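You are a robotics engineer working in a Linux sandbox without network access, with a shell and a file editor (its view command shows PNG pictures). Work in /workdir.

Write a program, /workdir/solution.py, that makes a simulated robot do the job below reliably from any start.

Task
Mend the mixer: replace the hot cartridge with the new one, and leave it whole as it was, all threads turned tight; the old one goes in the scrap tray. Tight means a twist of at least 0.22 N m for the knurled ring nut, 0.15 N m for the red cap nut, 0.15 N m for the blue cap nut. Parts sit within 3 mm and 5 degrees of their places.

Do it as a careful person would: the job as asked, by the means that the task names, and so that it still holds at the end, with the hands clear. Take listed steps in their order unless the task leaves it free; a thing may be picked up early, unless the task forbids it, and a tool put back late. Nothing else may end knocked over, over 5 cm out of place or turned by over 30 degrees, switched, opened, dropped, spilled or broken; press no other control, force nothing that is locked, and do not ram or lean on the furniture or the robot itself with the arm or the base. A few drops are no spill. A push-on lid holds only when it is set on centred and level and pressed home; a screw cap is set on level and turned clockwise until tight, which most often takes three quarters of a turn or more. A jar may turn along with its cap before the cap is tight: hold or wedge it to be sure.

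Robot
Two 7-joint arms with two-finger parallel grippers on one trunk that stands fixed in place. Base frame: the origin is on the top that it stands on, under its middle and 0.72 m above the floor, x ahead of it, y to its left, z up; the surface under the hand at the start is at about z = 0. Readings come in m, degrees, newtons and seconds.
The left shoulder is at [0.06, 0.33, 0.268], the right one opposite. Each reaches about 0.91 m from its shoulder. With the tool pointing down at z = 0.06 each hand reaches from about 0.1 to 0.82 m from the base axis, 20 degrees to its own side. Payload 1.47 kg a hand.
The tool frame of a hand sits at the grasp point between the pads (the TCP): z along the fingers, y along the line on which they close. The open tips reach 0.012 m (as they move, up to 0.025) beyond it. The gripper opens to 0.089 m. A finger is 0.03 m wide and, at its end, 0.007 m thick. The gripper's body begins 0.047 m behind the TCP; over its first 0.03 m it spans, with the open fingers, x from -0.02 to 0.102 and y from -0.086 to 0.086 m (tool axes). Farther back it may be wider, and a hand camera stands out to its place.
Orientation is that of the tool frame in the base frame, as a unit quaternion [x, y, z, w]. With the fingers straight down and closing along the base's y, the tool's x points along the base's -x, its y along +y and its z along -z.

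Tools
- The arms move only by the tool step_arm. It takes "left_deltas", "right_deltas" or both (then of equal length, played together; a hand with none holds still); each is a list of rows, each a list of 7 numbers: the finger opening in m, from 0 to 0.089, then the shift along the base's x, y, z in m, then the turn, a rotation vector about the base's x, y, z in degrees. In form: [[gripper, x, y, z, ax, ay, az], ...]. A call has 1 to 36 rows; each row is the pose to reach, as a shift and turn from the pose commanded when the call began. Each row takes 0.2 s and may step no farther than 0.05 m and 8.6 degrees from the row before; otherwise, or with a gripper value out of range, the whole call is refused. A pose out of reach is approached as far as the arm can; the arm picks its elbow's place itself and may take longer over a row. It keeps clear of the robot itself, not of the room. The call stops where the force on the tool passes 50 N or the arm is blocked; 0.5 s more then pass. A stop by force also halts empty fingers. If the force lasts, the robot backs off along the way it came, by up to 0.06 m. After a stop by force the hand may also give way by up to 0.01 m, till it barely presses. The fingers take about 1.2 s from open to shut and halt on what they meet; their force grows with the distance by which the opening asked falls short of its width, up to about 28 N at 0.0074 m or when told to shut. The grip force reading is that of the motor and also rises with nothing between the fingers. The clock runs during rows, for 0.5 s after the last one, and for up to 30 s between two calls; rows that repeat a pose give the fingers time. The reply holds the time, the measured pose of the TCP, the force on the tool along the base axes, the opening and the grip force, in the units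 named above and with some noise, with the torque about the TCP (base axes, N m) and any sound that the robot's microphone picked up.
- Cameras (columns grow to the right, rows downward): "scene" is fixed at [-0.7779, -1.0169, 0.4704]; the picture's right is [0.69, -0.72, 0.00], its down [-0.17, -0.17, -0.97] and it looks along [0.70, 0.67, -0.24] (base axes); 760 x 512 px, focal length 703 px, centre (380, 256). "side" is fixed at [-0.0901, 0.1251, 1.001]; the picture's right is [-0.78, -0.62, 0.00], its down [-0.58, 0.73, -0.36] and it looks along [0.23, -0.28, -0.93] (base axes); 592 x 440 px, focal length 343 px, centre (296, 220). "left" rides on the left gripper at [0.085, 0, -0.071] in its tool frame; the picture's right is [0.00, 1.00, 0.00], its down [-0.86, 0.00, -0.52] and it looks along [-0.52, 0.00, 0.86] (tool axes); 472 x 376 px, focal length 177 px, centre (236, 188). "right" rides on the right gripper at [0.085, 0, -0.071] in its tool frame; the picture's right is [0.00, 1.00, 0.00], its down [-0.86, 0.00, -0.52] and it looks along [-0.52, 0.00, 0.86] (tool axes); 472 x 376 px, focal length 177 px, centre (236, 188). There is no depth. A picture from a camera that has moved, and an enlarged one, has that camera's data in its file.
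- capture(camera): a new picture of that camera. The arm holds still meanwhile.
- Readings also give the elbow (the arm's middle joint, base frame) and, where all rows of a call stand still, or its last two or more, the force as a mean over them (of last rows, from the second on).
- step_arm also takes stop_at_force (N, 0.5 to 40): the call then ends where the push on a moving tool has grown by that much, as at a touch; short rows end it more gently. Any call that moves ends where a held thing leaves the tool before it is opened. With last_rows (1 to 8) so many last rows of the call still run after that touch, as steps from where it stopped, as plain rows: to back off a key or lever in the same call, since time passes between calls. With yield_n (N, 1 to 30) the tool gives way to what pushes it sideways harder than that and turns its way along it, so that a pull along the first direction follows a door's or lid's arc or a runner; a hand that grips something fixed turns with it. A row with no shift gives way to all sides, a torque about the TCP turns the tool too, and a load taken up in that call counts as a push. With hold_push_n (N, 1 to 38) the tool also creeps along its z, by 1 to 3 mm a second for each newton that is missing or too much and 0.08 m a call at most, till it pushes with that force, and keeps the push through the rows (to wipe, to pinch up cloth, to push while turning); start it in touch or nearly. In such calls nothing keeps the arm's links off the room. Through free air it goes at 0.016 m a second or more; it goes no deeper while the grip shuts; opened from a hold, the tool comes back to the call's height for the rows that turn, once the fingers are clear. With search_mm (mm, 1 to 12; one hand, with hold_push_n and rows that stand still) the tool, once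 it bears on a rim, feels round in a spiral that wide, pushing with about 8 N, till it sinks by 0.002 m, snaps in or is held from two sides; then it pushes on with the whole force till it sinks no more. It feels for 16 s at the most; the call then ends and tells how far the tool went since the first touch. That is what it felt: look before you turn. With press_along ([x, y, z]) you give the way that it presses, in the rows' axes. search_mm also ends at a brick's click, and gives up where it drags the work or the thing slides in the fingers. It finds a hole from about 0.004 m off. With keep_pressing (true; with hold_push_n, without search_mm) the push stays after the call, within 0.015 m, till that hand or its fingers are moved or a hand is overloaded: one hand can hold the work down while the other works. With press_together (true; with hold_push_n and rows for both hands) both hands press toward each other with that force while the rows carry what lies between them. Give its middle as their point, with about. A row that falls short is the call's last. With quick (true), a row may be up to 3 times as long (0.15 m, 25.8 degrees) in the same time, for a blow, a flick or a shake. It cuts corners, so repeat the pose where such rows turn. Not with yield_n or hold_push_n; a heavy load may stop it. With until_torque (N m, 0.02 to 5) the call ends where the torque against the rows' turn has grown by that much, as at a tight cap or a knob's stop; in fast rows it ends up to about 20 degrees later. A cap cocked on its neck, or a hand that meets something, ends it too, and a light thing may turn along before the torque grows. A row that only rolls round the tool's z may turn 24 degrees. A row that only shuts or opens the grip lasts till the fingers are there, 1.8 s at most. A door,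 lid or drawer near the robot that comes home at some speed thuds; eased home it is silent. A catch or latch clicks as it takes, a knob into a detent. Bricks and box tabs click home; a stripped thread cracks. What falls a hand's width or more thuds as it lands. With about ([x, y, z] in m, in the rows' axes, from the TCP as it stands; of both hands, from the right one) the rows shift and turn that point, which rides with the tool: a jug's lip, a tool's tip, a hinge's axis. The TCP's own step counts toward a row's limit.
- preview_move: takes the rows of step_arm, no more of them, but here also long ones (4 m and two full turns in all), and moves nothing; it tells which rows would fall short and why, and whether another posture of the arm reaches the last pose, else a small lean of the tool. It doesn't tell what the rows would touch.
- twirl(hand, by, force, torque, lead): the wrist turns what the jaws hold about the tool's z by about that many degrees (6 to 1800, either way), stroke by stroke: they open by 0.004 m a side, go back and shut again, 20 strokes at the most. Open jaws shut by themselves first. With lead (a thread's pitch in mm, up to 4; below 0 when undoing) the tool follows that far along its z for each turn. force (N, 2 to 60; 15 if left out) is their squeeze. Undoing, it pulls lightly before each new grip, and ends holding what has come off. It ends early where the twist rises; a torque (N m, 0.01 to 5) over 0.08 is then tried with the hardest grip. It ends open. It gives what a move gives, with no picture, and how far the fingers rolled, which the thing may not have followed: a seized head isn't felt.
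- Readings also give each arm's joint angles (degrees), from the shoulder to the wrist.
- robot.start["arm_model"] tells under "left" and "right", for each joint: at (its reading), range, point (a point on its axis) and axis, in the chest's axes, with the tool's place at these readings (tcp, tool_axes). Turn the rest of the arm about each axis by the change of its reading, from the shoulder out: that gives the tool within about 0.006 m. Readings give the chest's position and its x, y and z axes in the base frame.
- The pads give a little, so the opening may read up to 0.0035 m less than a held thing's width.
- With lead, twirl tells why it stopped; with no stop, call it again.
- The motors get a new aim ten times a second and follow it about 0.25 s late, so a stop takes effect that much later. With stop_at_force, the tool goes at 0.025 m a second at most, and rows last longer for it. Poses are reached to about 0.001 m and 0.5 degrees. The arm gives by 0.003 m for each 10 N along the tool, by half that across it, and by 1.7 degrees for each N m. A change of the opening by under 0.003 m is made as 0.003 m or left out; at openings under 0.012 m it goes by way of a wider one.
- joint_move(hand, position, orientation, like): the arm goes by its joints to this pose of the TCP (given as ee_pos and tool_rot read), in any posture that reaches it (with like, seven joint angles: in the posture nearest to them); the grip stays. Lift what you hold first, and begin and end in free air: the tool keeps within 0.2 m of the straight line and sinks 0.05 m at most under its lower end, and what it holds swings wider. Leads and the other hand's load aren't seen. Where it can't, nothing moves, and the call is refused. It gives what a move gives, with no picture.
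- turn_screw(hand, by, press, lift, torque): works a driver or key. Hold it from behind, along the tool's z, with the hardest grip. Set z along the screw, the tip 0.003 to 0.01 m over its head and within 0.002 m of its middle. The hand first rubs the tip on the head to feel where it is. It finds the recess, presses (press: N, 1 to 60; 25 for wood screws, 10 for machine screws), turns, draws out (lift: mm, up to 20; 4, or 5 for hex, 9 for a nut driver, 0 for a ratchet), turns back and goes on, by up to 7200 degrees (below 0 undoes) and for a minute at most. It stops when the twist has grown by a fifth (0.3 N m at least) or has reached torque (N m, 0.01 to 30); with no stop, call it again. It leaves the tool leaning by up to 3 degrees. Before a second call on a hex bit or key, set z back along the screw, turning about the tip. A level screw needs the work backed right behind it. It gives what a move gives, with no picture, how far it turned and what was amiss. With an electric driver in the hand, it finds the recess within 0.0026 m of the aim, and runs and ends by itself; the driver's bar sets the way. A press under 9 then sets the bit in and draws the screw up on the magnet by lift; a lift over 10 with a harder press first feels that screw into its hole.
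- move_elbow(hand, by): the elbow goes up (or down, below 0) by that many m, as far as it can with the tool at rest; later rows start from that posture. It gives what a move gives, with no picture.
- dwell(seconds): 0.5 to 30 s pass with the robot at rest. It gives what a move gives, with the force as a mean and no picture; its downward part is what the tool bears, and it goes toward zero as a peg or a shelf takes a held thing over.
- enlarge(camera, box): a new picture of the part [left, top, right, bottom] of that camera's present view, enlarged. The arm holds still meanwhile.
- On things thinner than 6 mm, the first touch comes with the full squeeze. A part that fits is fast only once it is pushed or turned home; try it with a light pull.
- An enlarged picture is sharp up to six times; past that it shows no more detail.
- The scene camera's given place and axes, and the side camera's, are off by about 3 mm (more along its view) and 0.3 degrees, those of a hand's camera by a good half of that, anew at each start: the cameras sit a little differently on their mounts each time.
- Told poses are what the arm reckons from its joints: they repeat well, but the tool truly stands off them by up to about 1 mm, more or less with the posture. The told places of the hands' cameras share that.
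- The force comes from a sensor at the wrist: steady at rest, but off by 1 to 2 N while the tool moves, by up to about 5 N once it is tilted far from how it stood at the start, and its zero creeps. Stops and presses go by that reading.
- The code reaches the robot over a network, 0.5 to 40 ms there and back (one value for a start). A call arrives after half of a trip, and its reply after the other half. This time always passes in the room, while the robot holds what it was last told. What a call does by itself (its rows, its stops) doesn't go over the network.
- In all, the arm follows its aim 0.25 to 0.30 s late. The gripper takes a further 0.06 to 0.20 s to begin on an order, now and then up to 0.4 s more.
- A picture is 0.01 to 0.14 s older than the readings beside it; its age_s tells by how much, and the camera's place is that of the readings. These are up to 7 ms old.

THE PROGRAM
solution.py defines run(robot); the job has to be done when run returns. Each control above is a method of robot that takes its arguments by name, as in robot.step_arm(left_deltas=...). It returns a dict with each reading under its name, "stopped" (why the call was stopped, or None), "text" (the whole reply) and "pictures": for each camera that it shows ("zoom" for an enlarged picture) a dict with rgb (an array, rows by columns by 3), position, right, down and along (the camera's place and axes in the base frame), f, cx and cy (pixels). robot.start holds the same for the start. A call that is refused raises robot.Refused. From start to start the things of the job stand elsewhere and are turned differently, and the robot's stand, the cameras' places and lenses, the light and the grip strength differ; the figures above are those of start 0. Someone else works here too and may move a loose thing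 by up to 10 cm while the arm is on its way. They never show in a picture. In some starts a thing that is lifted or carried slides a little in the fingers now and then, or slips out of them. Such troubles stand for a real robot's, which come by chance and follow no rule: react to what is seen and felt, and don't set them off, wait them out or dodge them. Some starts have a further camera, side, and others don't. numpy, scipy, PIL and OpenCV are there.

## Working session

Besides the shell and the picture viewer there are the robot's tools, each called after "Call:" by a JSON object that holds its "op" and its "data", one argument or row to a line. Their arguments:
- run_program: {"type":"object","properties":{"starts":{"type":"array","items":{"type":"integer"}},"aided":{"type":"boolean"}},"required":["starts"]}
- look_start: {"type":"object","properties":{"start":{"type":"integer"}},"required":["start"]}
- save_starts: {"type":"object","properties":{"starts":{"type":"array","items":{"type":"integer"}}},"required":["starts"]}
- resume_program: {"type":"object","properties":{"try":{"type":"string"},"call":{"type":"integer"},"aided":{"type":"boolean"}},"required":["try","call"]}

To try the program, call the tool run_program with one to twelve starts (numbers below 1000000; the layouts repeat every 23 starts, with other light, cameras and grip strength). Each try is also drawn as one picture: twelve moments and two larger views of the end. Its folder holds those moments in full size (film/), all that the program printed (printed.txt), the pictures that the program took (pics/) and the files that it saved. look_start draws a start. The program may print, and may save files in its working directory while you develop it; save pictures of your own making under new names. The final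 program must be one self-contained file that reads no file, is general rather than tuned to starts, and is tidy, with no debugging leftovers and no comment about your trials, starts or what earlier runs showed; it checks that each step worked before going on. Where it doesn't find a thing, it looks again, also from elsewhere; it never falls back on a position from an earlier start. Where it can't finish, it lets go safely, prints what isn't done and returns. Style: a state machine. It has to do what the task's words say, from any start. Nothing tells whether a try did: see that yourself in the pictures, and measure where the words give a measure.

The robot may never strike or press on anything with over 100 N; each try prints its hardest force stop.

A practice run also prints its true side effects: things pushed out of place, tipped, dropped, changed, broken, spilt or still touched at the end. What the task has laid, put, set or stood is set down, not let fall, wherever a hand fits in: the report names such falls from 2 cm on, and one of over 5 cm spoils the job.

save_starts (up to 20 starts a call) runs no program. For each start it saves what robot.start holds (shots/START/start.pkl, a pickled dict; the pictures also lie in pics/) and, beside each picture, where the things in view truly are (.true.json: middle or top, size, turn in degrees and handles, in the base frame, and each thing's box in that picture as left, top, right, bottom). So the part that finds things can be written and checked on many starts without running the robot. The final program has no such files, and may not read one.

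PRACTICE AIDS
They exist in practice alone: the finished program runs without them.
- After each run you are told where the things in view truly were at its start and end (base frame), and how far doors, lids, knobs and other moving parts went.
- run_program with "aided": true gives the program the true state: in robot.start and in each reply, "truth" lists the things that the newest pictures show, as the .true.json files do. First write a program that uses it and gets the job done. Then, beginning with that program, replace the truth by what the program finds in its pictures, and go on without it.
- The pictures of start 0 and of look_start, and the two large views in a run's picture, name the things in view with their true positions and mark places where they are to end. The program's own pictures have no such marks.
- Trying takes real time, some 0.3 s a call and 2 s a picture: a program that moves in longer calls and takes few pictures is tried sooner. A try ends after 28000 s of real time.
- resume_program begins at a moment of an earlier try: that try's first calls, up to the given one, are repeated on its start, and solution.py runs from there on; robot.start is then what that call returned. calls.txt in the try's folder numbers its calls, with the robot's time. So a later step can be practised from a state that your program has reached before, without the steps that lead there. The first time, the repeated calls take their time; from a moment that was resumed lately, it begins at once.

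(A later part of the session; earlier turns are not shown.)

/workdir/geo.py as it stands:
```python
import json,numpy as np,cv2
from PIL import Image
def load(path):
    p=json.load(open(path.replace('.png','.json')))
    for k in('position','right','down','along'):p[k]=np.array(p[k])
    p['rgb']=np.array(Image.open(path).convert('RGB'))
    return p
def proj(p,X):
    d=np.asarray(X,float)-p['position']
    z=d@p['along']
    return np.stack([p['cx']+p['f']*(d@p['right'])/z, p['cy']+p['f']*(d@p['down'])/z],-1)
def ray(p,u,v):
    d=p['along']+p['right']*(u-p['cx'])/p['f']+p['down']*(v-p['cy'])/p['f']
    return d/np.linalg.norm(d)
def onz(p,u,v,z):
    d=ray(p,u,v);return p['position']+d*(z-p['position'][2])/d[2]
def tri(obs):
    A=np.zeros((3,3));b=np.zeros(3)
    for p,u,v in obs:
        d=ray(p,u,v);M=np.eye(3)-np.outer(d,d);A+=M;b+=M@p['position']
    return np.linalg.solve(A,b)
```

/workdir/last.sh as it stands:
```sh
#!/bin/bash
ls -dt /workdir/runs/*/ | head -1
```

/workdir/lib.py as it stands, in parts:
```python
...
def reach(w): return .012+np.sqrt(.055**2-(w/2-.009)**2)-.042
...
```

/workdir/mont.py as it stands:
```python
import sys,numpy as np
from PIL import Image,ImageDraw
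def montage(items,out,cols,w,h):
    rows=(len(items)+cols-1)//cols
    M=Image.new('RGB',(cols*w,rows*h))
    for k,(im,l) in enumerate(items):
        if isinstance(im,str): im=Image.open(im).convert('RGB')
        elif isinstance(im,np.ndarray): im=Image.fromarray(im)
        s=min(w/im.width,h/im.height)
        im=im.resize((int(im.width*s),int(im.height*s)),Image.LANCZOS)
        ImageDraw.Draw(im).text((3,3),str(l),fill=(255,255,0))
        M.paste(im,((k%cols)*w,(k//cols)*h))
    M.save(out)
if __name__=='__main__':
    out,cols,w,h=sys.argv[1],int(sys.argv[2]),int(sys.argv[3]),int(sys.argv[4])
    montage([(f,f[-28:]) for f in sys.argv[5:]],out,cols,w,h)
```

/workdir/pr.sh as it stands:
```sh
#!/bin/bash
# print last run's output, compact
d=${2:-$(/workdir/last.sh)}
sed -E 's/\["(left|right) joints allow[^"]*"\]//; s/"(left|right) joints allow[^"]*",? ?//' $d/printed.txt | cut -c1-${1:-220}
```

View /workdir/v/a.png

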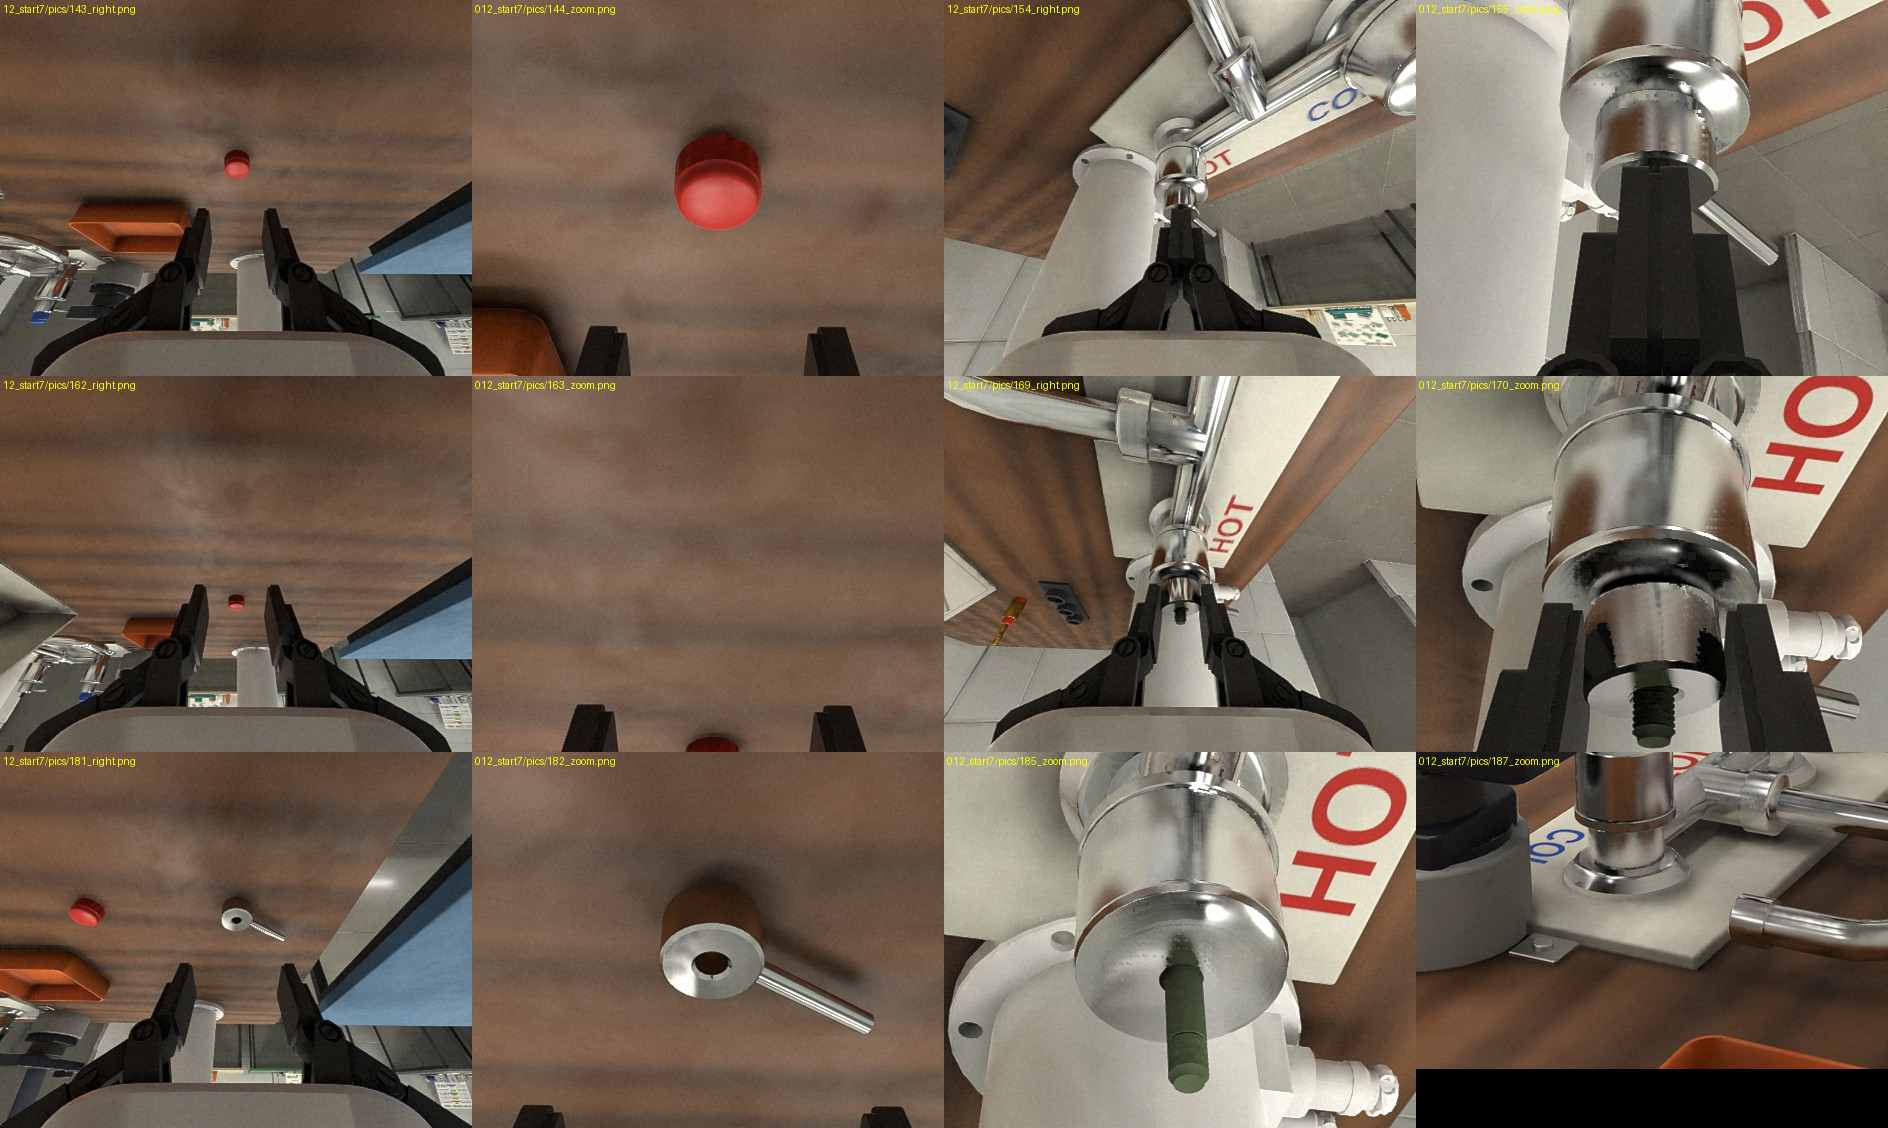

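View /workdir/v/b.png

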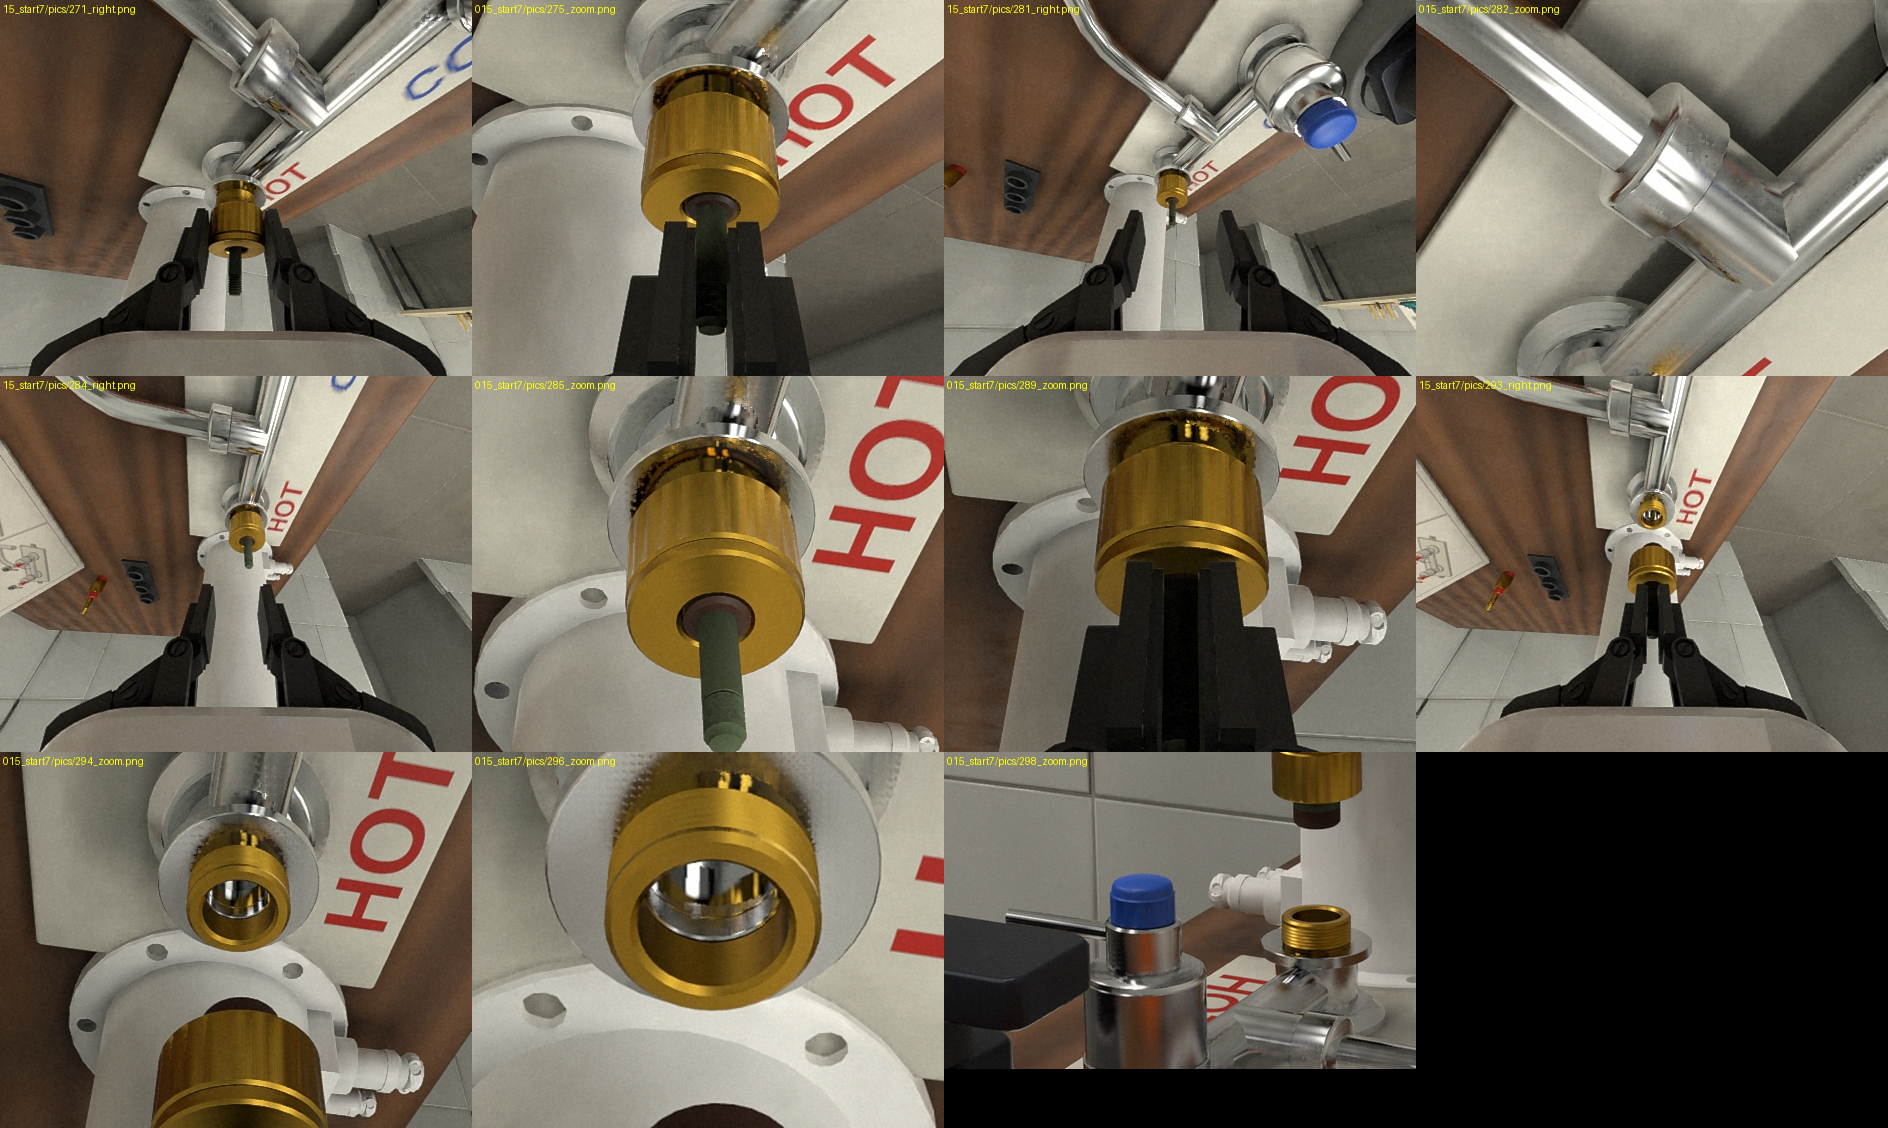

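```bash
cd /workdir && python3 - <<'E'
import pickle,numpy as np
for s in range(0,40,2):
    r=pickle.load(open(f'shots/{s}/start.pkl','rb'))
    print(s,r['left_ee_pos'],r['right_ee_pos'],np.round(r['left_joint angles']).astype(int),np.round(r['right_joint angles']).astype(int),r['chest position'],round(r['pictures']['left']['f']),round(r['pictures']['right']['f']),r['pictures']['left']['rgb'].shape[:2],list(r['pictures']))
print(r.keys()); print(r['pictures']['left'].keys())
E
python3 mont.py v/a.png 6 315 251 $(for s in $(seq 0 29); do echo shots/$s/pics/000_left.png; done)
```

```text
0 [0.3179, -0.0433, 0.3761] [0.366, -0.4856, 0.3218] [  43   -4   11   97    1   87 -125] [-60 -30  25 126  12  81 141] [-0.0002, 0.0001, 0.2681] 177 177 (376, 472) ['scene', 'right', 'left', 'side']
2 [0.3149, 0.4793, 0.316] [0.3185, 0.028, 0.3866] [-56 -39  18 134  11  83 137] [  50   -6    4   98    0   88 -126] [0.0, -0.0001, 0.268] 177 177 (376, 472) ['scene', 'right', 'left', 'side']
4 [0.3855, 0.4716, 0.2888] [0.4618, 0.0238, 0.3508] [-59 -28  29 130  14  75 144] [  35   12    7   82   -2   86 -138] [-0.0001, -0.0, 0.268] 177 177 (376, 472) ['scene', 'right', 'left', 'side']
6 [0.3556, 0.3916, 0.3275] [0.3877, 0.0572, 0.315] [-45 -39  23 131  15  86 152] [  46    6    4   96    0   78 -130] [0.0001, 0.0001, 0.2679] 177 177 (376, 472) ['scene', 'right', 'left', 'side']
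8 [0.3907, 0.508, 0.3073] [0.3897, 0.0332, 0.3076] [-62 -23  28 124  11  77 141] [  43    2    4  101    0   76 -132] [-0.0001, 0.0, 0.2678] 177 177 (376, 472) ['scene', 'right', 'left', 'side']
10 [0.1861, 0.7103, 0.3452] [0.434, -0.33, 0.3567] [-71 -15   0 113   0  82 108] [  80  -44  -52  113  -34   97 -147] [-0.0001, -0.0, 0.268] 177 177 (376, 472) ['scene', 'right', 'left', 'side']
12 [0.3546, 0.534, 0.3598] [0.3176, 0.0449, 0.3923] [-56 -24  16 118   7  86 138] [  50   -3    5   94    0   90 -125] [-0.0, 0.0001, 0.268] 177 177 (376, 472) ['scene', 'right', 'left', 'side']
14 [0.4279, 0.474, 0.3449] [0.3158, 0.0515, 0.3747] [-27 -16   5 114   1  82 157] [  51   -3    5   96    0   87 -124] [-0.0, -0.0, 0.2679] 177 177 (376, 472) ['scene', 'right', 'left', 'side']
16 [0.3725, 0.4207, 0.3006] [0.4624, 0.0281, 0.3055] [-46 -34  23 133  13  79 151] [  34   12    9   90   -2   79 -137] [-0.0002, -0.0001, 0.2681] 177 177 (376, 472) ['scene', 'right', 'left', 'side']
18 [0.4372, 0.4716, 0.3451] [0.3838, 0.0776, 0.3345] [-26 -15   4 113   1  82 158] [  49    8    3   89    0   82 -128] [-0.0002, 0.0, 0.268] 177 177 (376, 472) ['scene', 'right', 'left', 'side']
20 [0.364, 0.4148, 0.3307] [0.4623, 0.0135, 0.3122] [-49 -36  24 129  14  85 150] [  31   10   10   91   -2   79 -138] [0.0, 0.0001, 0.2679] 177 177 (376, 472) ['scene', 'right', 'left', 'side']
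22 [0.4346, 0.4709, 0.2909] [0.3913, 0.0162, 0.3725] [-67 -20  40 122  14  75 148] [  42    1    5   92    0   87 -134] [-0.0002, 0.0001, 0.2679] 177 177 (376, 472) ['scene', 'right', 'left', 'side']
24 [0.3887, -0.0469, 0.2922] [0.3554, -0.4427, 0.3731] [  44    4    5  101    0   74 -131] [-56 -34  24 121  13  91 144] [-0.0001, -0.0, 0.2679] 177 177 (376, 472) ['scene', 'right', 'left', 'side']
26 [0.38, 0.4944, 0.2884] [0.3851, 0.0745, 0.3034] [-50 -25  19 129   8  74 145] [  46    8    5   95   -1   77 -128] [0.0002, 0.0001, 0.2681] 177 177 (376, 472) ['scene', 'right', 'left', 'side']
28 [0.3898, -0.0372, 0.2859] [0.3805, -0.5155, 0.3122] [  43    3    5  104    0   73 -132] [-64 -24  28 124  12  78 139] [0.0, -0.0002, 0.2681] 177 177 (376, 472) ['scene', 'right', 'left', 'side']
30 [0.3851, 0.512, 0.2833] [0.3908, 0.0275, 0.3771] [-41 -21  10 128   4  72 147] [  43    3    5   89    0   88 -133] [-0.0001, 0.0002, 0.268] 177 177 (376, 472) ['scene', 'right', 'left', 'side']
32 [0.3913, 0.5072, 0.3431] [0.3157, 0.0567, 0.3905] [-56 -22  22 118   8  83 144] [  52   -2    5   92    0   90 -124] [0.0001, -0.0002, 0.2681] 177 177 (376, 472) ['scene', 'right', 'left', 'side']
34 [0.3553, 0.4765, 0.3828] [0.4626, 0.0125, 0.3356] [-38 -28   8 118   4  90 149] [  32   10   10   87   -2   83 -138] [0.0002, 0.0, 0.2679] 177 177 (376, 472) ['scene', 'right', 'left', 'side']
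36 [0.298, 0.4436, 0.3933] [0.3912, 0.0299, 0.3106] [-34 -40   5 123   3  96 150] [  43    2    5  101    0   77 -132] [0.0001, -0.0, 0.2681] 177 177 (376, 472) ['scene', 'right', 'left', 'side']
38 [0.3173, -0.0468, 0.3677] [0.3734, -0.5206, 0.3351] [  43   -4   12   98    1   85 -125] [-59 -24  22 121   9  82 140] [-0.0001, 0.0001, 0.268] 177 177 (376, 472) ['scene', 'right', 'left', 'side']
dict_keys(['stopped', 'text', 'time', 'left_ee_pos', 'left_tool_rot', 'left_ft_force', 'left_moment', 'left_opening', 'left_finger_force', 'left_joint angles', 'left_elbow', 'right_ee_pos', 'right_tool_rot', 'right_ft_force', 'right_moment', 'right_opening', 'right_finger_force', 'right_joint angles', 'right_elbow', 'chest position', 'chest axes', 'pictures', 'arm_model'])
dict_keys(['position', 'right', 'down', 'along', 'f', 'cx', 'cy', 'age_s', 'rgb'])
```

View /workdir/v/a.png

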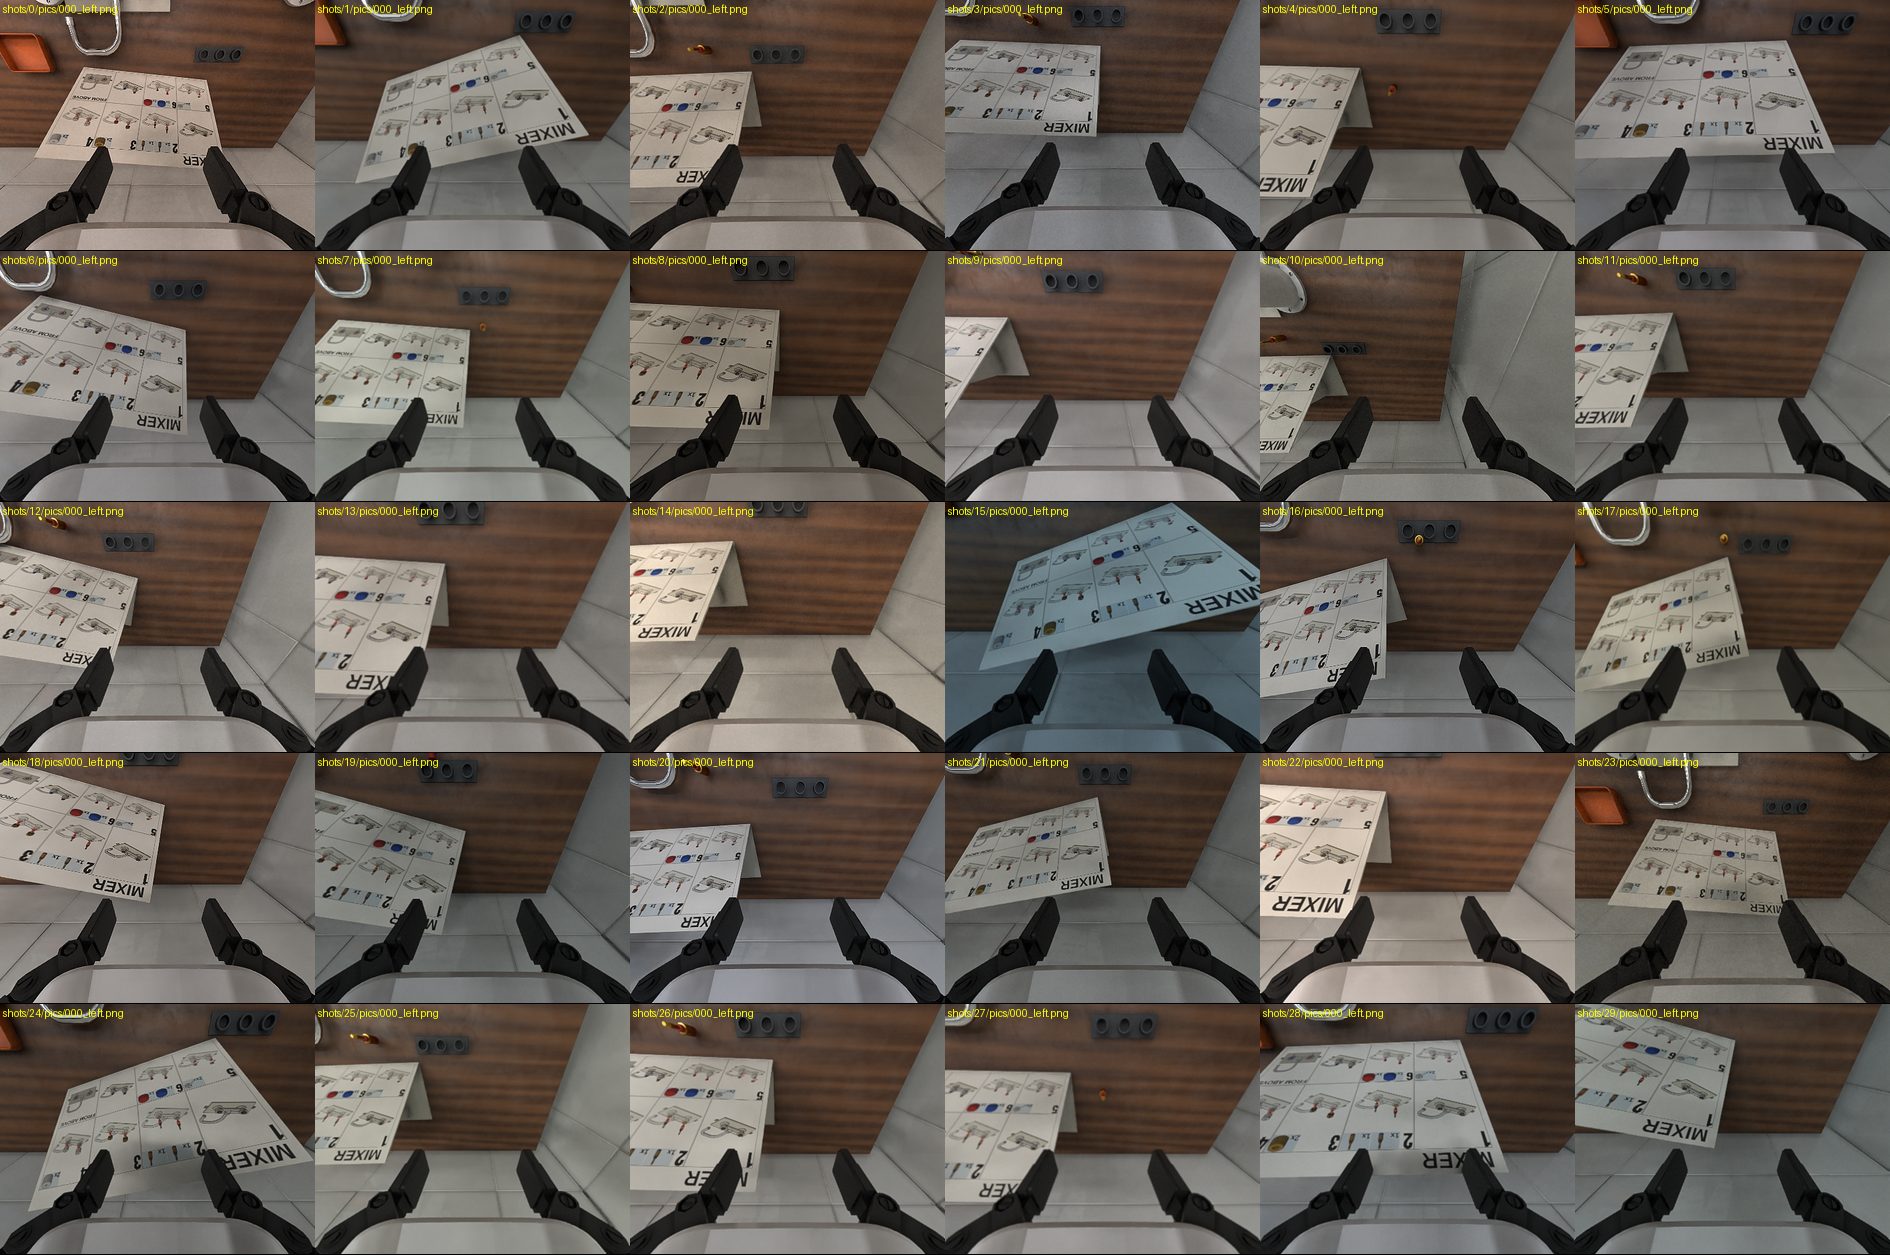

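```bash
cd /workdir && wc -l runs/015_start7/calls.txt; sed -n '145,156p;262,300p' runs/015_start7/calls.txt | cut -c1-200; ls runs/015_start7; ./pr.sh 250 runs/015_start7 | tail -42
```

```text
252 runs/015_start7/calls.txt
145 227.2 s step_arm
146 228.5 s step_arm
147 229.7 s step_arm
148 229.7 s capture
149 229.8 s enlarge
150 235.4 s step_arm
151 236.6 s step_arm
152 237.7 s step_arm
153 240.7 s step_arm
154 243.7 s step_arm
155 244.4 s step_arm
156 247.4 s step_arm
calls.txt
film
film.png
pics
printed.txt
solution.py
go t=355.3 p=[0.0632, 0.2169, 0.0782] F=[-0.9, 0.4, 0.2] M=[-0.02, -0.13, -0.07] o=0.0465 g=0.0 q=[-42.7, -26.5, 135.3, 126.5, 40.8, 18.4, 161.3] st=None 0.5 [] 
rel t=358.1 p=[0.07, 0.2182, 0.0788] F=[2.2, 3.1, -4.1] M=[-0.06, -0.14, -0.1] o=0.038 g=27.0 q=[-64.5, -22.6, 150.8, 121.7, 48.3, 30.1, 103.4] st=None 3.1 
rel t=361.5 p=[0.0637, 0.2166, 0.0788] F=[-0.7, 0.8, 0.6] M=[-0.1, -0.1, -0.07] o=0.0465 g=0.1 q=[-42.1, -26.6, 134.7, 126.5, 40.3, 18.5, 162.2] st=None 2.5 
go t=362.2 p=[0.0634, 0.2169, 0.0789] F=[-0.5, 0.6, 0.3] M=[-0.06, -0.07, -0.06] o=0.0465 g=0.0 q=[-42.6, -26.5, 135.0, 126.3, 40.6, 19.0, 161.8] st=None 0.6 [] 
rel t=365.0 p=[0.0701, 0.2182, 0.0793] F=[2.2, 3.5, -4.6] M=[-0.03, -0.18, -0.11] o=0.0367 g=27.2 q=[-66.4, -22.2, 152.6, 121.8, 47.4, 29.9, 104.2] st=None 3.4 
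rel t=368.6 p=[0.0631, 0.2166, 0.0788] F=[-0.4, 0.4, 0.2] M=[-0.04, -0.08, -0.05] o=0.0465 g=0.1 q=[-42.3, -26.6, 134.8, 126.4, 40.9, 18.9, 161.5] st=None 2.9 
go t=369.4 p=[0.0633, 0.2167, 0.0789] F=[-0.9, 0.9, 0.4] M=[-0.1, -0.12, -0.08] o=0.0465 g=0.0 q=[-42.3, -26.5, 134.8, 126.3, 41.0, 19.0, 161.4] st=None 0.5 [] 
rel t=372.3 p=[0.0703, 0.2183, 0.0791] F=[2.0, 3.1, -2.2] M=[-0.06, -0.12, -0.1] o=0.038 g=27.0 q=[-66.1, -22.2, 152.2, 121.7, 47.5, 30.1, 104.1] st=None 3.1 
rel t=375.1 p=[0.064, 0.2161, 0.0796] F=[-0.5, 0.7, 0.2] M=[-0.06, -0.08, -0.07] o=0.0465 g=0.0 q=[-41.4, -26.7, 133.9, 126.5, 41.3, 19.0, 161.2] st=None 2.0 
go t=375.9 p=[0.0632, 0.2173, 0.0796] F=[-0.9, 0.7, 0.3] M=[-0.07, -0.13, -0.08] o=0.0465 g=0.1 q=[-41.6, -26.9, 134.0, 126.1, 41.5, 19.6, 161.5] st=None 0.5 [] 
rel t=378.9 p=[0.0699, 0.2184, 0.0799] F=[2.4, 4.0, -4.2] M=[0.0, -0.16, -0.14] o=0.0367 g=25.6 q=[-65.3, -22.3, 151.4, 121.6, 47.7, 30.3, 104.5] st=None 3.4 
rel t=381.6 p=[0.0636, 0.2163, 0.0804] F=[0.0, 0.5, 0.3] M=[-0.04, -0.02, -0.04] o=0.0465 g=0.0 q=[-41.4, -26.7, 133.7, 126.3, 41.6, 19.6, 161.1] st=None 2.1 
go t=382.4 p=[0.0631, 0.2173, 0.0783] F=[-0.6, 0.5, 0.6] M=[-0.06, -0.08, -0.06] o=0.0465 g=0.0 q=[-42.9, -26.5, 135.4, 126.2, 40.5, 18.9, 162.0] st=None 0.6 [] 
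rel t=385.4 p=[0.0703, 0.2182, 0.0788] F=[2.1, 3.4, -2.7] M=[-0.05, -0.19, -0.15] o=0.038 g=26.5 q=[-65.0, -22.5, 151.1, 121.8, 48.5, 30.0, 103.7] st=None 3.2 
rel t=389.0 p=[0.0624, 0.216, 0.0796] F=[-0.5, 1.0, 0.3] M=[-0.11, -0.07, -0.06] o=0.0465 g=0.0 q=[-41.7, -26.6, 134.4, 126.5, 40.9, 18.9, 162.0] st=None 2.7 
go t=389.7 p=[0.0638, 0.2168, 0.0785] F=[-0.7, 0.5, 0.4] M=[-0.05, -0.1, -0.07] o=0.0465 g=0.0 q=[-42.2, -26.8, 134.7, 126.3, 41.2, 18.9, 161.6] st=None 0.5 [] 
rel t=392.5 p=[0.07, 0.2182, 0.079] F=[-1.4, 1.2, -7.4] M=[-0.03, -0.12, 0.0] o=0.0367 g=26.7 q=[-65.9, -22.4, 152.1, 121.6, 47.6, 30.2, 104.2] st=None 3.5 
rel t=395.9 p=[0.0649, 0.2172, 0.0798] F=[-0.4, 0.2, 0.2] M=[-0.02, -0.07, -0.06] o=0.0465 g=0.1 q=[-41.3, -27.0, 133.8, 126.4, 40.9, 18.9, 162.0] st=None 3.0 
go t=396.6 p=[0.0625, 0.2163, 0.0794] F=[-0.7, 0.4, 0.6] M=[-0.05, -0.09, -0.07] o=0.0465 g=0.0 q=[-41.8, -26.6, 134.4, 126.4, 41.2, 19.2, 161.1] st=None 0.5 [] 
rel t=399.4 p=[0.0699, 0.2176, 0.0819] F=[2.4, 0.3, -1.4] M=[-0.01, -0.18, -0.1] o=0.038 g=27.2 q=[-65.0, -22.0, 151.2, 121.8, 47.2, 30.4, 104.5] st=None 3.2 
rel t=400.9 p=[0.0691, 0.2179, 0.0877] F=[-0.8, 0.1, -0.5] M=[0.0, -0.14, -0.07] o=0.038 g=27.0 q=[-64.4, -21.3, 150.4, 121.7, 46.1, 31.1, 105.4] st=None 1.7 
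free at 23
   T new cartridge [0.315, 0.448, 0.039] [0.02, 0.02, 0.078] -102.0 0
   T knurled ring nut [0.064, 0.225, 0.07] [0.038, 0.038, 0.026] -83.0 1
   T hot cartridge [0.065, 0.225, 0.069] [0.02, 0.02, 0.078] -90.0 0
rel t=402.8 p=[0.0698, 0.2179, 0.1156] F=[-0.5, -0.1, 0.5] M=[0.01, -0.15, -0.04] o=0.0075 g=11.2 q=[-61.7, -18.0, 146.9, 121.6, 41.4, 33.6, 109.6] st=stopped in row 8 (right hand): the held thing left the tool; the commanded pose is now the measured
   T new cartridge [0.315, 0.448, 0.039] [0.02, 0.02, 0.078] -102.0 0
   T knurled ring nut [0.065, 0.225, 0.062] [0.038, 0.038, 0.026] -87.0 0
   T hot cartridge [0.065, 0.225, 0.069] [0.02, 0.02, 0.078] -90.0 0
rel t=404.1 p=[0.1006, 0.1643, 0.1607] F=[-0.7, 0.6, 0.2] M=[-0.05, -0.11, -0.06] o=0.0 g=20.2 q=[-58.4, -2.9, 139.4, 130.5, 28.0, 36.8, 112.1] st=stopped in row 3 (right hand): the held thing left the tool; the commanded pose is now the measured one
rel t=407.1 p=[0.1003, 0.1644, 0.1007] F=[-0.7, 0.1, 0.3] M=[0.02, -0.1, -0.07] o=0.0 g=20.5 q=[-59.5, -12.3, 141.5, 131.5, 43.9, 31.8, 99.1] st=None 2.0 
rel t=408.6 p=[0.1008, 0.1649, 0.1004] F=[-0.5, 0.4, 0.3] M=[-0.03, -0.08, -0.05] o=0.0505 g=0.0 q=[-59.5, -12.4, 141.4, 131.4, 44.0, 31.9, 98.9] st=None 1.0 
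rel t=409.8 p=[0.1005, 0.1639, 0.1605] F=[-0.7, 0.3, 0.0] M=[0.0, -0.1, -0.06] o=0.0505 g=0.1 q=[-54.2, -3.1, 135.2, 130.5, 28.3, 36.9, 111.9] st=None 0.8 
rel t=414.8 p=[0.0798, 0.2057, 0.17] F=[-0.6, 0.6, 0.5] M=[-0.08, -0.08, -0.06] o=0.0305 g=0.0 q=[-55.2, -6.9, 141.9, 127.4, 17.9, 28.7, 153.4] st=None 3.0 
go t=416.0 p=[0.0671, 0.2165, 0.1031] F=[-0.6, -0.2, 3.2] M=[-0.14, -0.1, -0.05] o=0.0205 g=0.1 q=[-61.0, -17.2, 150.7, 126.9, 32.8, 20.8, 143.2] st=None 0.8 [] 
rel t=417.4 p=[0.0669, 0.2167, 0.1036] F=[-0.9, -0.6, 3.9] M=[-0.16, -0.13, -0.09] o=0.0075 g=26.7 q=[-61.0, -17.2, 150.7, 126.9, 32.8, 20.9, 143.2] st=None 1.5 
rel t=418.6 p=[0.0668, 0.2165, 0.1036] F=[-0.5, 5.3, -8.0] M=[0.1, -0.09, -0.09] o=0.0075 g=27.0 q=[-60.6, -17.2, 150.4, 126.9, 32.7, 20.8, 143.3] st=None 1.4 
rel t=419.8 p=[0.0667, 0.2159, 0.1051] F=[-0.6, 5.6, -12.3] M=[0.04, -0.13, -0.07] o=0.0075 g=27.0 q=[-60.0, -17.1, 149.7, 126.9, 31.9, 21.3, 144.1] st=None 1.5 
rel t=423.1 p=[0.0665, 0.2163, 0.1711] F=[-0.7, 0.5, -1.4] M=[-0.06, -0.09, -0.07] o=0.0075 g=26.7 q=[-53.1, -8.9, 141.1, 125.2, 19.4, 29.4, 154.0] st=None 5.5 
   T new cartridge [0.315, 0.448, 0.039] [0.02, 0.02, 0.078] -102.0 0
   T knurled ring nut [0.064, 0.227, 0.124] [0.038, 0.038, 0.026] -86.0 4
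   T hot cartridge [0.064, 0.226, 0.135] [0.02, 0.02, 0.078] -90.0 4
```

```bash
mkdir -p /workdir/src && cd /workdir && cat > src/a_geometry.py <<'E'
"""Mend the mixer: swap the hot cartridge and put every part back as it was.

The program is a state machine (class Mender, at the end). Under it lie, in this order: geometry,
a model of the arms and of the bench to plan clear moves with, the arm's moves, and vision.
Lengths are in m, angles in degrees, forces in N; places are in the robot's base frame.
"""
import enum
from dataclasses import dataclass, replace

import cv2
import numpy as np
from scipy.spatial.transform import Rotation

# ---------------------------------------------------------------------------------- geometry

UP = np.array([0.0, 0.0, 1.0])


def vec(*parts):
    return np.hstack(parts).astype(float)


def length(v):
    return np.linalg.norm(v, axis=-1)


def unit(v):
    return v / length(v)[..., None]


def heading(yaw):
    """The level unit vector at this angle from the base's x."""
    return vec(np.cos(np.radians(yaw)), np.sin(np.radians(yaw)), 0)


def bearing(v):
    return np.degrees(np.arctan2(v[..., 1], v[..., 0]))


def wrap(angle):
    return (angle + 180.0) % 360.0 - 180.0


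def turn(rotation_vector):
    return Rotation.from_rotvec(rotation_vector, degrees=True).as_matrix()


def turn_between(start, end):
    """The rotation vector that takes one orientation to another."""
    return Rotation.from_matrix(end @ np.swapaxes(start, -1, -2)).as_rotvec(degrees=True)


def attitude(yaw, tilt=0.0):
    """Fingers down, the camera's side toward yaw, and the hand leaning to that side by tilt."""
    return turn(UP * yaw) @ np.diag([1.0, -1.0, -1.0]) @ turn(vec(0, -tilt, 0))


@dataclass(frozen=True)
class Pose:
    at: np.ndarray
    axes: np.ndarray

    def moved(self, shift):
        return Pose(self.at + shift, self.axes)

    def raised(self, height):
        return self.moved(UP * height)

    def turned(self, rotation_vector, about):
        rotation = turn(rotation_vector)
        return Pose(about + rotation @ (self.at - about), rotation @ self.axes)

    def toward(self, other, share):
        rotation = turn(turn_between(self.axes, other.axes) * share)
        return Pose(self.at + (other.at - self.at) * share, rotation @ self.axes)

    def world(self, local):
        return self.at + local @ self.axes.T

    def local(self, world):
        return (world - self.at) @ self.axes


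class Cylinder:
    def __init__(self, start, end, radius):
        self.middle, self.axis = (start + end) / 2, unit(end - start)
        self.half, self.radius = length(end - start) / 2, radius

    def distance(self, points):
        offset = points - self.middle
        along = offset @ self.axis
        side = length(offset - along[..., None] * self.axis) - self.radius
        end = np.abs(along) - self.half
        outside = np.hypot(np.maximum(side, 0), np.maximum(end, 0))
        return outside + np.minimum(np.maximum(side, end), 0)


class Block:
    """A convex solid, given by a point on each face and that face's outward direction."""

    def __init__(self, faces):
        self.normals = unit(np.array([normal for _, normal in faces], float))
        self.levels = np.sum(self.normals * np.array([point for point, _ in faces]), axis=1)

    def distance(self, points):
        return np.max(points @ self.normals.T - self.levels, axis=-1)


def box(middle, size, yaw=0.0):
    return Block([(middle + sign * axis * extent / 2, sign * axis)
                  for axis, extent in zip(turn(UP * yaw).T, size) for sign in (-1, 1)])


def post(place, radius, top):
    return Cylinder(vec(place[:2], -0.05), vec(place[:2], top), radius)


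E
cat > src/b_model.py <<'E'
# ---------------------------------------------------------------------------- the robot's body

SIDE = {"left": -1, "right": 1}
LINK_OFFSETS = np.array([[0, 0, 0], [0, 0, 0], [0, 0, .293], [.0525, 0, 0], [-.0775, 0, .3425],
                         [0, 0, 0], [-.076, 0, .097]])
FLANGE_TO_TCP = 0.15
JOINT_LOW = np.array([-167, -108, -167, 8, -167, -87, -167.0])
JOINT_HIGH = np.array([167, 110, 167, 173, 167, 170, 167.0])
LINK_BALLS = {  # joint: balls (x, y, z, radius) that cover the link which it turns
    0: [(0, 0, -.07, .05), (0, 0, 0, .055), (0, .04, 0, .055)],
    1: [(0, -.025, 0, .05), (0, -.02, .07, .055), (0, 0, .14, .05), (0, 0, .21, .05)],
    2: [(.0525, 0, 0, .055), (.0525, .04, 0, .055), (.0525, -.04, 0, .055)],
    3: [(-.04, .02, .06, .06), (-.04, -.02, .06, .06), (-.0775, 0, .12, .05), (-.0775, 0, .18, .045),
        (-.0775, 0, .24, .045)],
    4: [(0, .035, -.05, .045), (0, -.035, -.05, .045), (0, .035, 0, .045), (0, -.035, 0, .045)],
    5: [(-.038, 0, 0, .042), (-.076, 0, -.01, .042), (-.076, 0, .04, .042), (-.076, 0, .08, .04)],
}
POLE = [post(vec(0, 0), .05, .06), box(vec(.02, 0, .098), (.11, .05, .022)),
        Cylinder(vec(0, 0, .05), vec(-.28, 0, 1.05), .025)]


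def shoulder(hand):
    return vec(.06, -.33 * SIDE[hand], .268)


def column(hand):
    return [post(shoulder(hand), .046, .2), post(shoulder(hand), .064, .012)]


def link_frames(hand, postures):
    """For each joint and then the tool: its places and axes in these postures."""
    angles = np.radians(np.atleast_2d(postures))
    at = np.tile(shoulder(hand), (len(angles), 1))
    axes = np.tile(np.eye(3), (len(angles), 1, 1))
    frames = []
    for joint, offset in enumerate(LINK_OFFSETS):
        at = at + axes @ offset
        axes = axes @ Rotation.from_rotvec(angles[:, [joint]] * joint_axis(hand, joint)).as_matrix()
        frames.append((at, axes))
    return frames + [(at + axes @ (UP * FLANGE_TO_TCP), axes @ np.diag([-1.0, -1.0, 1.0]))]


def joint_axis(hand, joint):
    return vec(0, 1, 0) if joint % 2 else UP * SIDE[hand]


def tool_pose(hand, posture):
    at, axes = link_frames(hand, posture)[-1]
    return Pose(at[0], axes[0])


def solve_postures(hand, poses, seeds=None):
    """Elbow-up joint angles for each of the poses, and which of the poses they do reach."""
    goal_at, goal_axes = np.array([p.at for p in poses]), np.array([p.axes for p in poses])
    if seeds is None:
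        way = bearing(goal_at - goal_axes[:, :, 2] * .25 - shoulder(hand))
        seeds = np.tile([0, 5, 0, 110, 0, 65, 0.0], (len(poses), 1))
        seeds[:, 0] = SIDE[hand] * way
        seeds[:, 6] = SIDE[hand] * wrap(way - bearing(goal_axes[:, :, 1]) - 90)
    postures = np.clip(seeds * np.ones((len(poses), 1)), JOINT_LOW, JOINT_HIGH)
    ease = np.tile([1, 1, .15, 1, 1, 1, 1], (len(poses), 1))
    for _ in range(40):
        frames = link_frames(hand, postures)
        at, axes = frames[-1]
        miss = np.hstack([goal_at - at, .3 * np.radians(turn_between(axes, goal_axes))])
        jacobian = np.empty((len(poses), 6, 7))
        for joint, (origin, frame) in enumerate(frames[:7]):
            axis = frame @ joint_axis(hand, joint)
            jacobian[:, :, joint] = np.hstack([np.cross(axis, at - origin), .3 * axis])
        jacobian *= ease[:, None, :]
        normal = jacobian @ jacobian.transpose(0, 2, 1) + 2e-5 * np.eye(6)
        step = (jacobian.transpose(0, 2, 1) @ np.linalg.solve(normal, miss[..., None]))[..., 0]
        step = np.degrees(step * ease)
        wanted = postures + step / np.maximum(1, np.abs(step).max(axis=1, keepdims=True) / 15)
        postures = np.clip(wanted, JOINT_LOW, JOINT_HIGH)
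        ease[wanted != postures] *= .5
    return postures, length(miss) < 2e-4


def tip_reach(opening):
    """How far the finger tips stand out beyond the TCP."""
    return np.sqrt(.055 ** 2 - (opening / 2 - .009) ** 2) - .030


def finger_balls(opening):
    tip, half = tip_reach(opening), opening / 2
    balls = []
    for side in (-1, 1):
        for x in np.linspace(-.0125, .0125, 5):
            balls += [(x, side * (half + .0035), tip - back, .0035) for back in (.0035, .009)]
        for x in (-.01, 0, .01):
            balls += [(x, side * (half + .007), tip - back, .007) for back in (.017, .028, .04)]
    return np.array(balls)


def palm_balls(opening):
    tip, half = tip_reach(opening), opening / 2
    knuckle = vec(0, half + .036, tip - .075)
    balls = [(.091, 0, -.085, .019), (.072, 0, -.1, .013), (.05, 0, -.118, .013)]
    balls += [(-.045, y, z, .014) for y in (-.012, .012) for z in (-.09, -.11)]
    for side in (-1, 1):
        for start in (vec(0, half + .016, tip - .045), vec(0, .035, -.09)):
            balls += [vec(point * (1, side, 1), .011) for point in np.linspace(start, knuckle, 4)]
        for z, thick, wide in ((-.06, .016, .038), (-.085, .018, .037), (-.11, .021, .034), (-.137, .023, .03)):
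            balls += [(x * thick, side * y * wide, z, .014) for x, y in ((1, .3), (.6, 1), (-.6, 1), (-1, .3))]
    return np.array(balls)


def placed(balls, at, axes):
    """Balls that ride on a frame, for each of that frame's places."""
    centres = at[:, None, :] + balls[:, :3] @ axes.transpose(0, 2, 1)
    return np.concatenate([centres, np.broadcast_to(balls[:, 3:], centres.shape[:2] + (1,))], axis=2)


def arm_balls(hand, frames, joints):
    mirror = vec(1, SIDE[hand], 1, 1)
    return np.concatenate([placed(np.array(LINK_BALLS[j]) * mirror, *frames[j]) for j in joints], axis=1)


class Balls:
    def __init__(self, balls):
        self.balls = balls

    def distance(self, points):
        centres = self.balls[:, :3]
        square = np.sum(points ** 2, -1)[..., None] - 2 * points @ centres.T + np.sum(centres ** 2, -1)
        return np.min(np.sqrt(np.maximum(square, 0)) - self.balls[:, 3], axis=-1)


def gap(balls, solids):
    """The least distance between any of the balls and any of the solids, for each set of balls."""
    gaps = [np.min(solid.distance(balls[..., :3]) - balls[..., 3], axis=-1) for solid in solids]
    return np.min(gaps + [np.ones(balls.shape[:-2])], axis=0)


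E
cat > ov.py <<'E'
import sys,pickle,cv2,numpy as np
exec(open('src/a_geometry.py').read());exec(open('src/b_model.py').read())
from geo import proj
from mont import montage
def draw(p,balls,s=2,col=(0,255,0)):
    im=cv2.resize(p['rgb'],None,fx=s,fy=s,interpolation=cv2.INTER_CUBIC)
    for b in balls:
        z=(b[:3]-p['position'])@p['along']
        if z<.02: continue
        u=proj(p,b[:3])*s
        cv2.circle(im,(int(u[0]),int(u[1])),int(b[3]*p['f']/z*s),col,1)
    return im
if __name__=='__main__':
    items=[]
    for s,cam in [(0,'scene'),(0,'side'),(2,'scene'),(2,'side'),(4,'scene'),(10,'scene')]:
        r=pickle.load(open(f'shots/{s}/start.pkl','rb'));p=r['pictures'][cam]
        for k in('position','right','down','along'):p[k]=np.array(p[k])
        B=[]
        for h in SIDE:
            F=link_frames(h,r[h+'_joint angles'])
            B+=list(arm_balls(h,F,range(6))[0])+list(placed(np.vstack([finger_balls(.089),palm_balls(.089)]),*F[-1])[0])
        B+=[vec(c,.025) for c in np.linspace(vec(0,0,.05),vec(-.28,0,1.05),20)]
        items.append((draw(p,B),f'{s} {cam}'))
    montage(items,'v/a.png',3,660,560)
E
python3 ov.py
```

```text
(no output)
```

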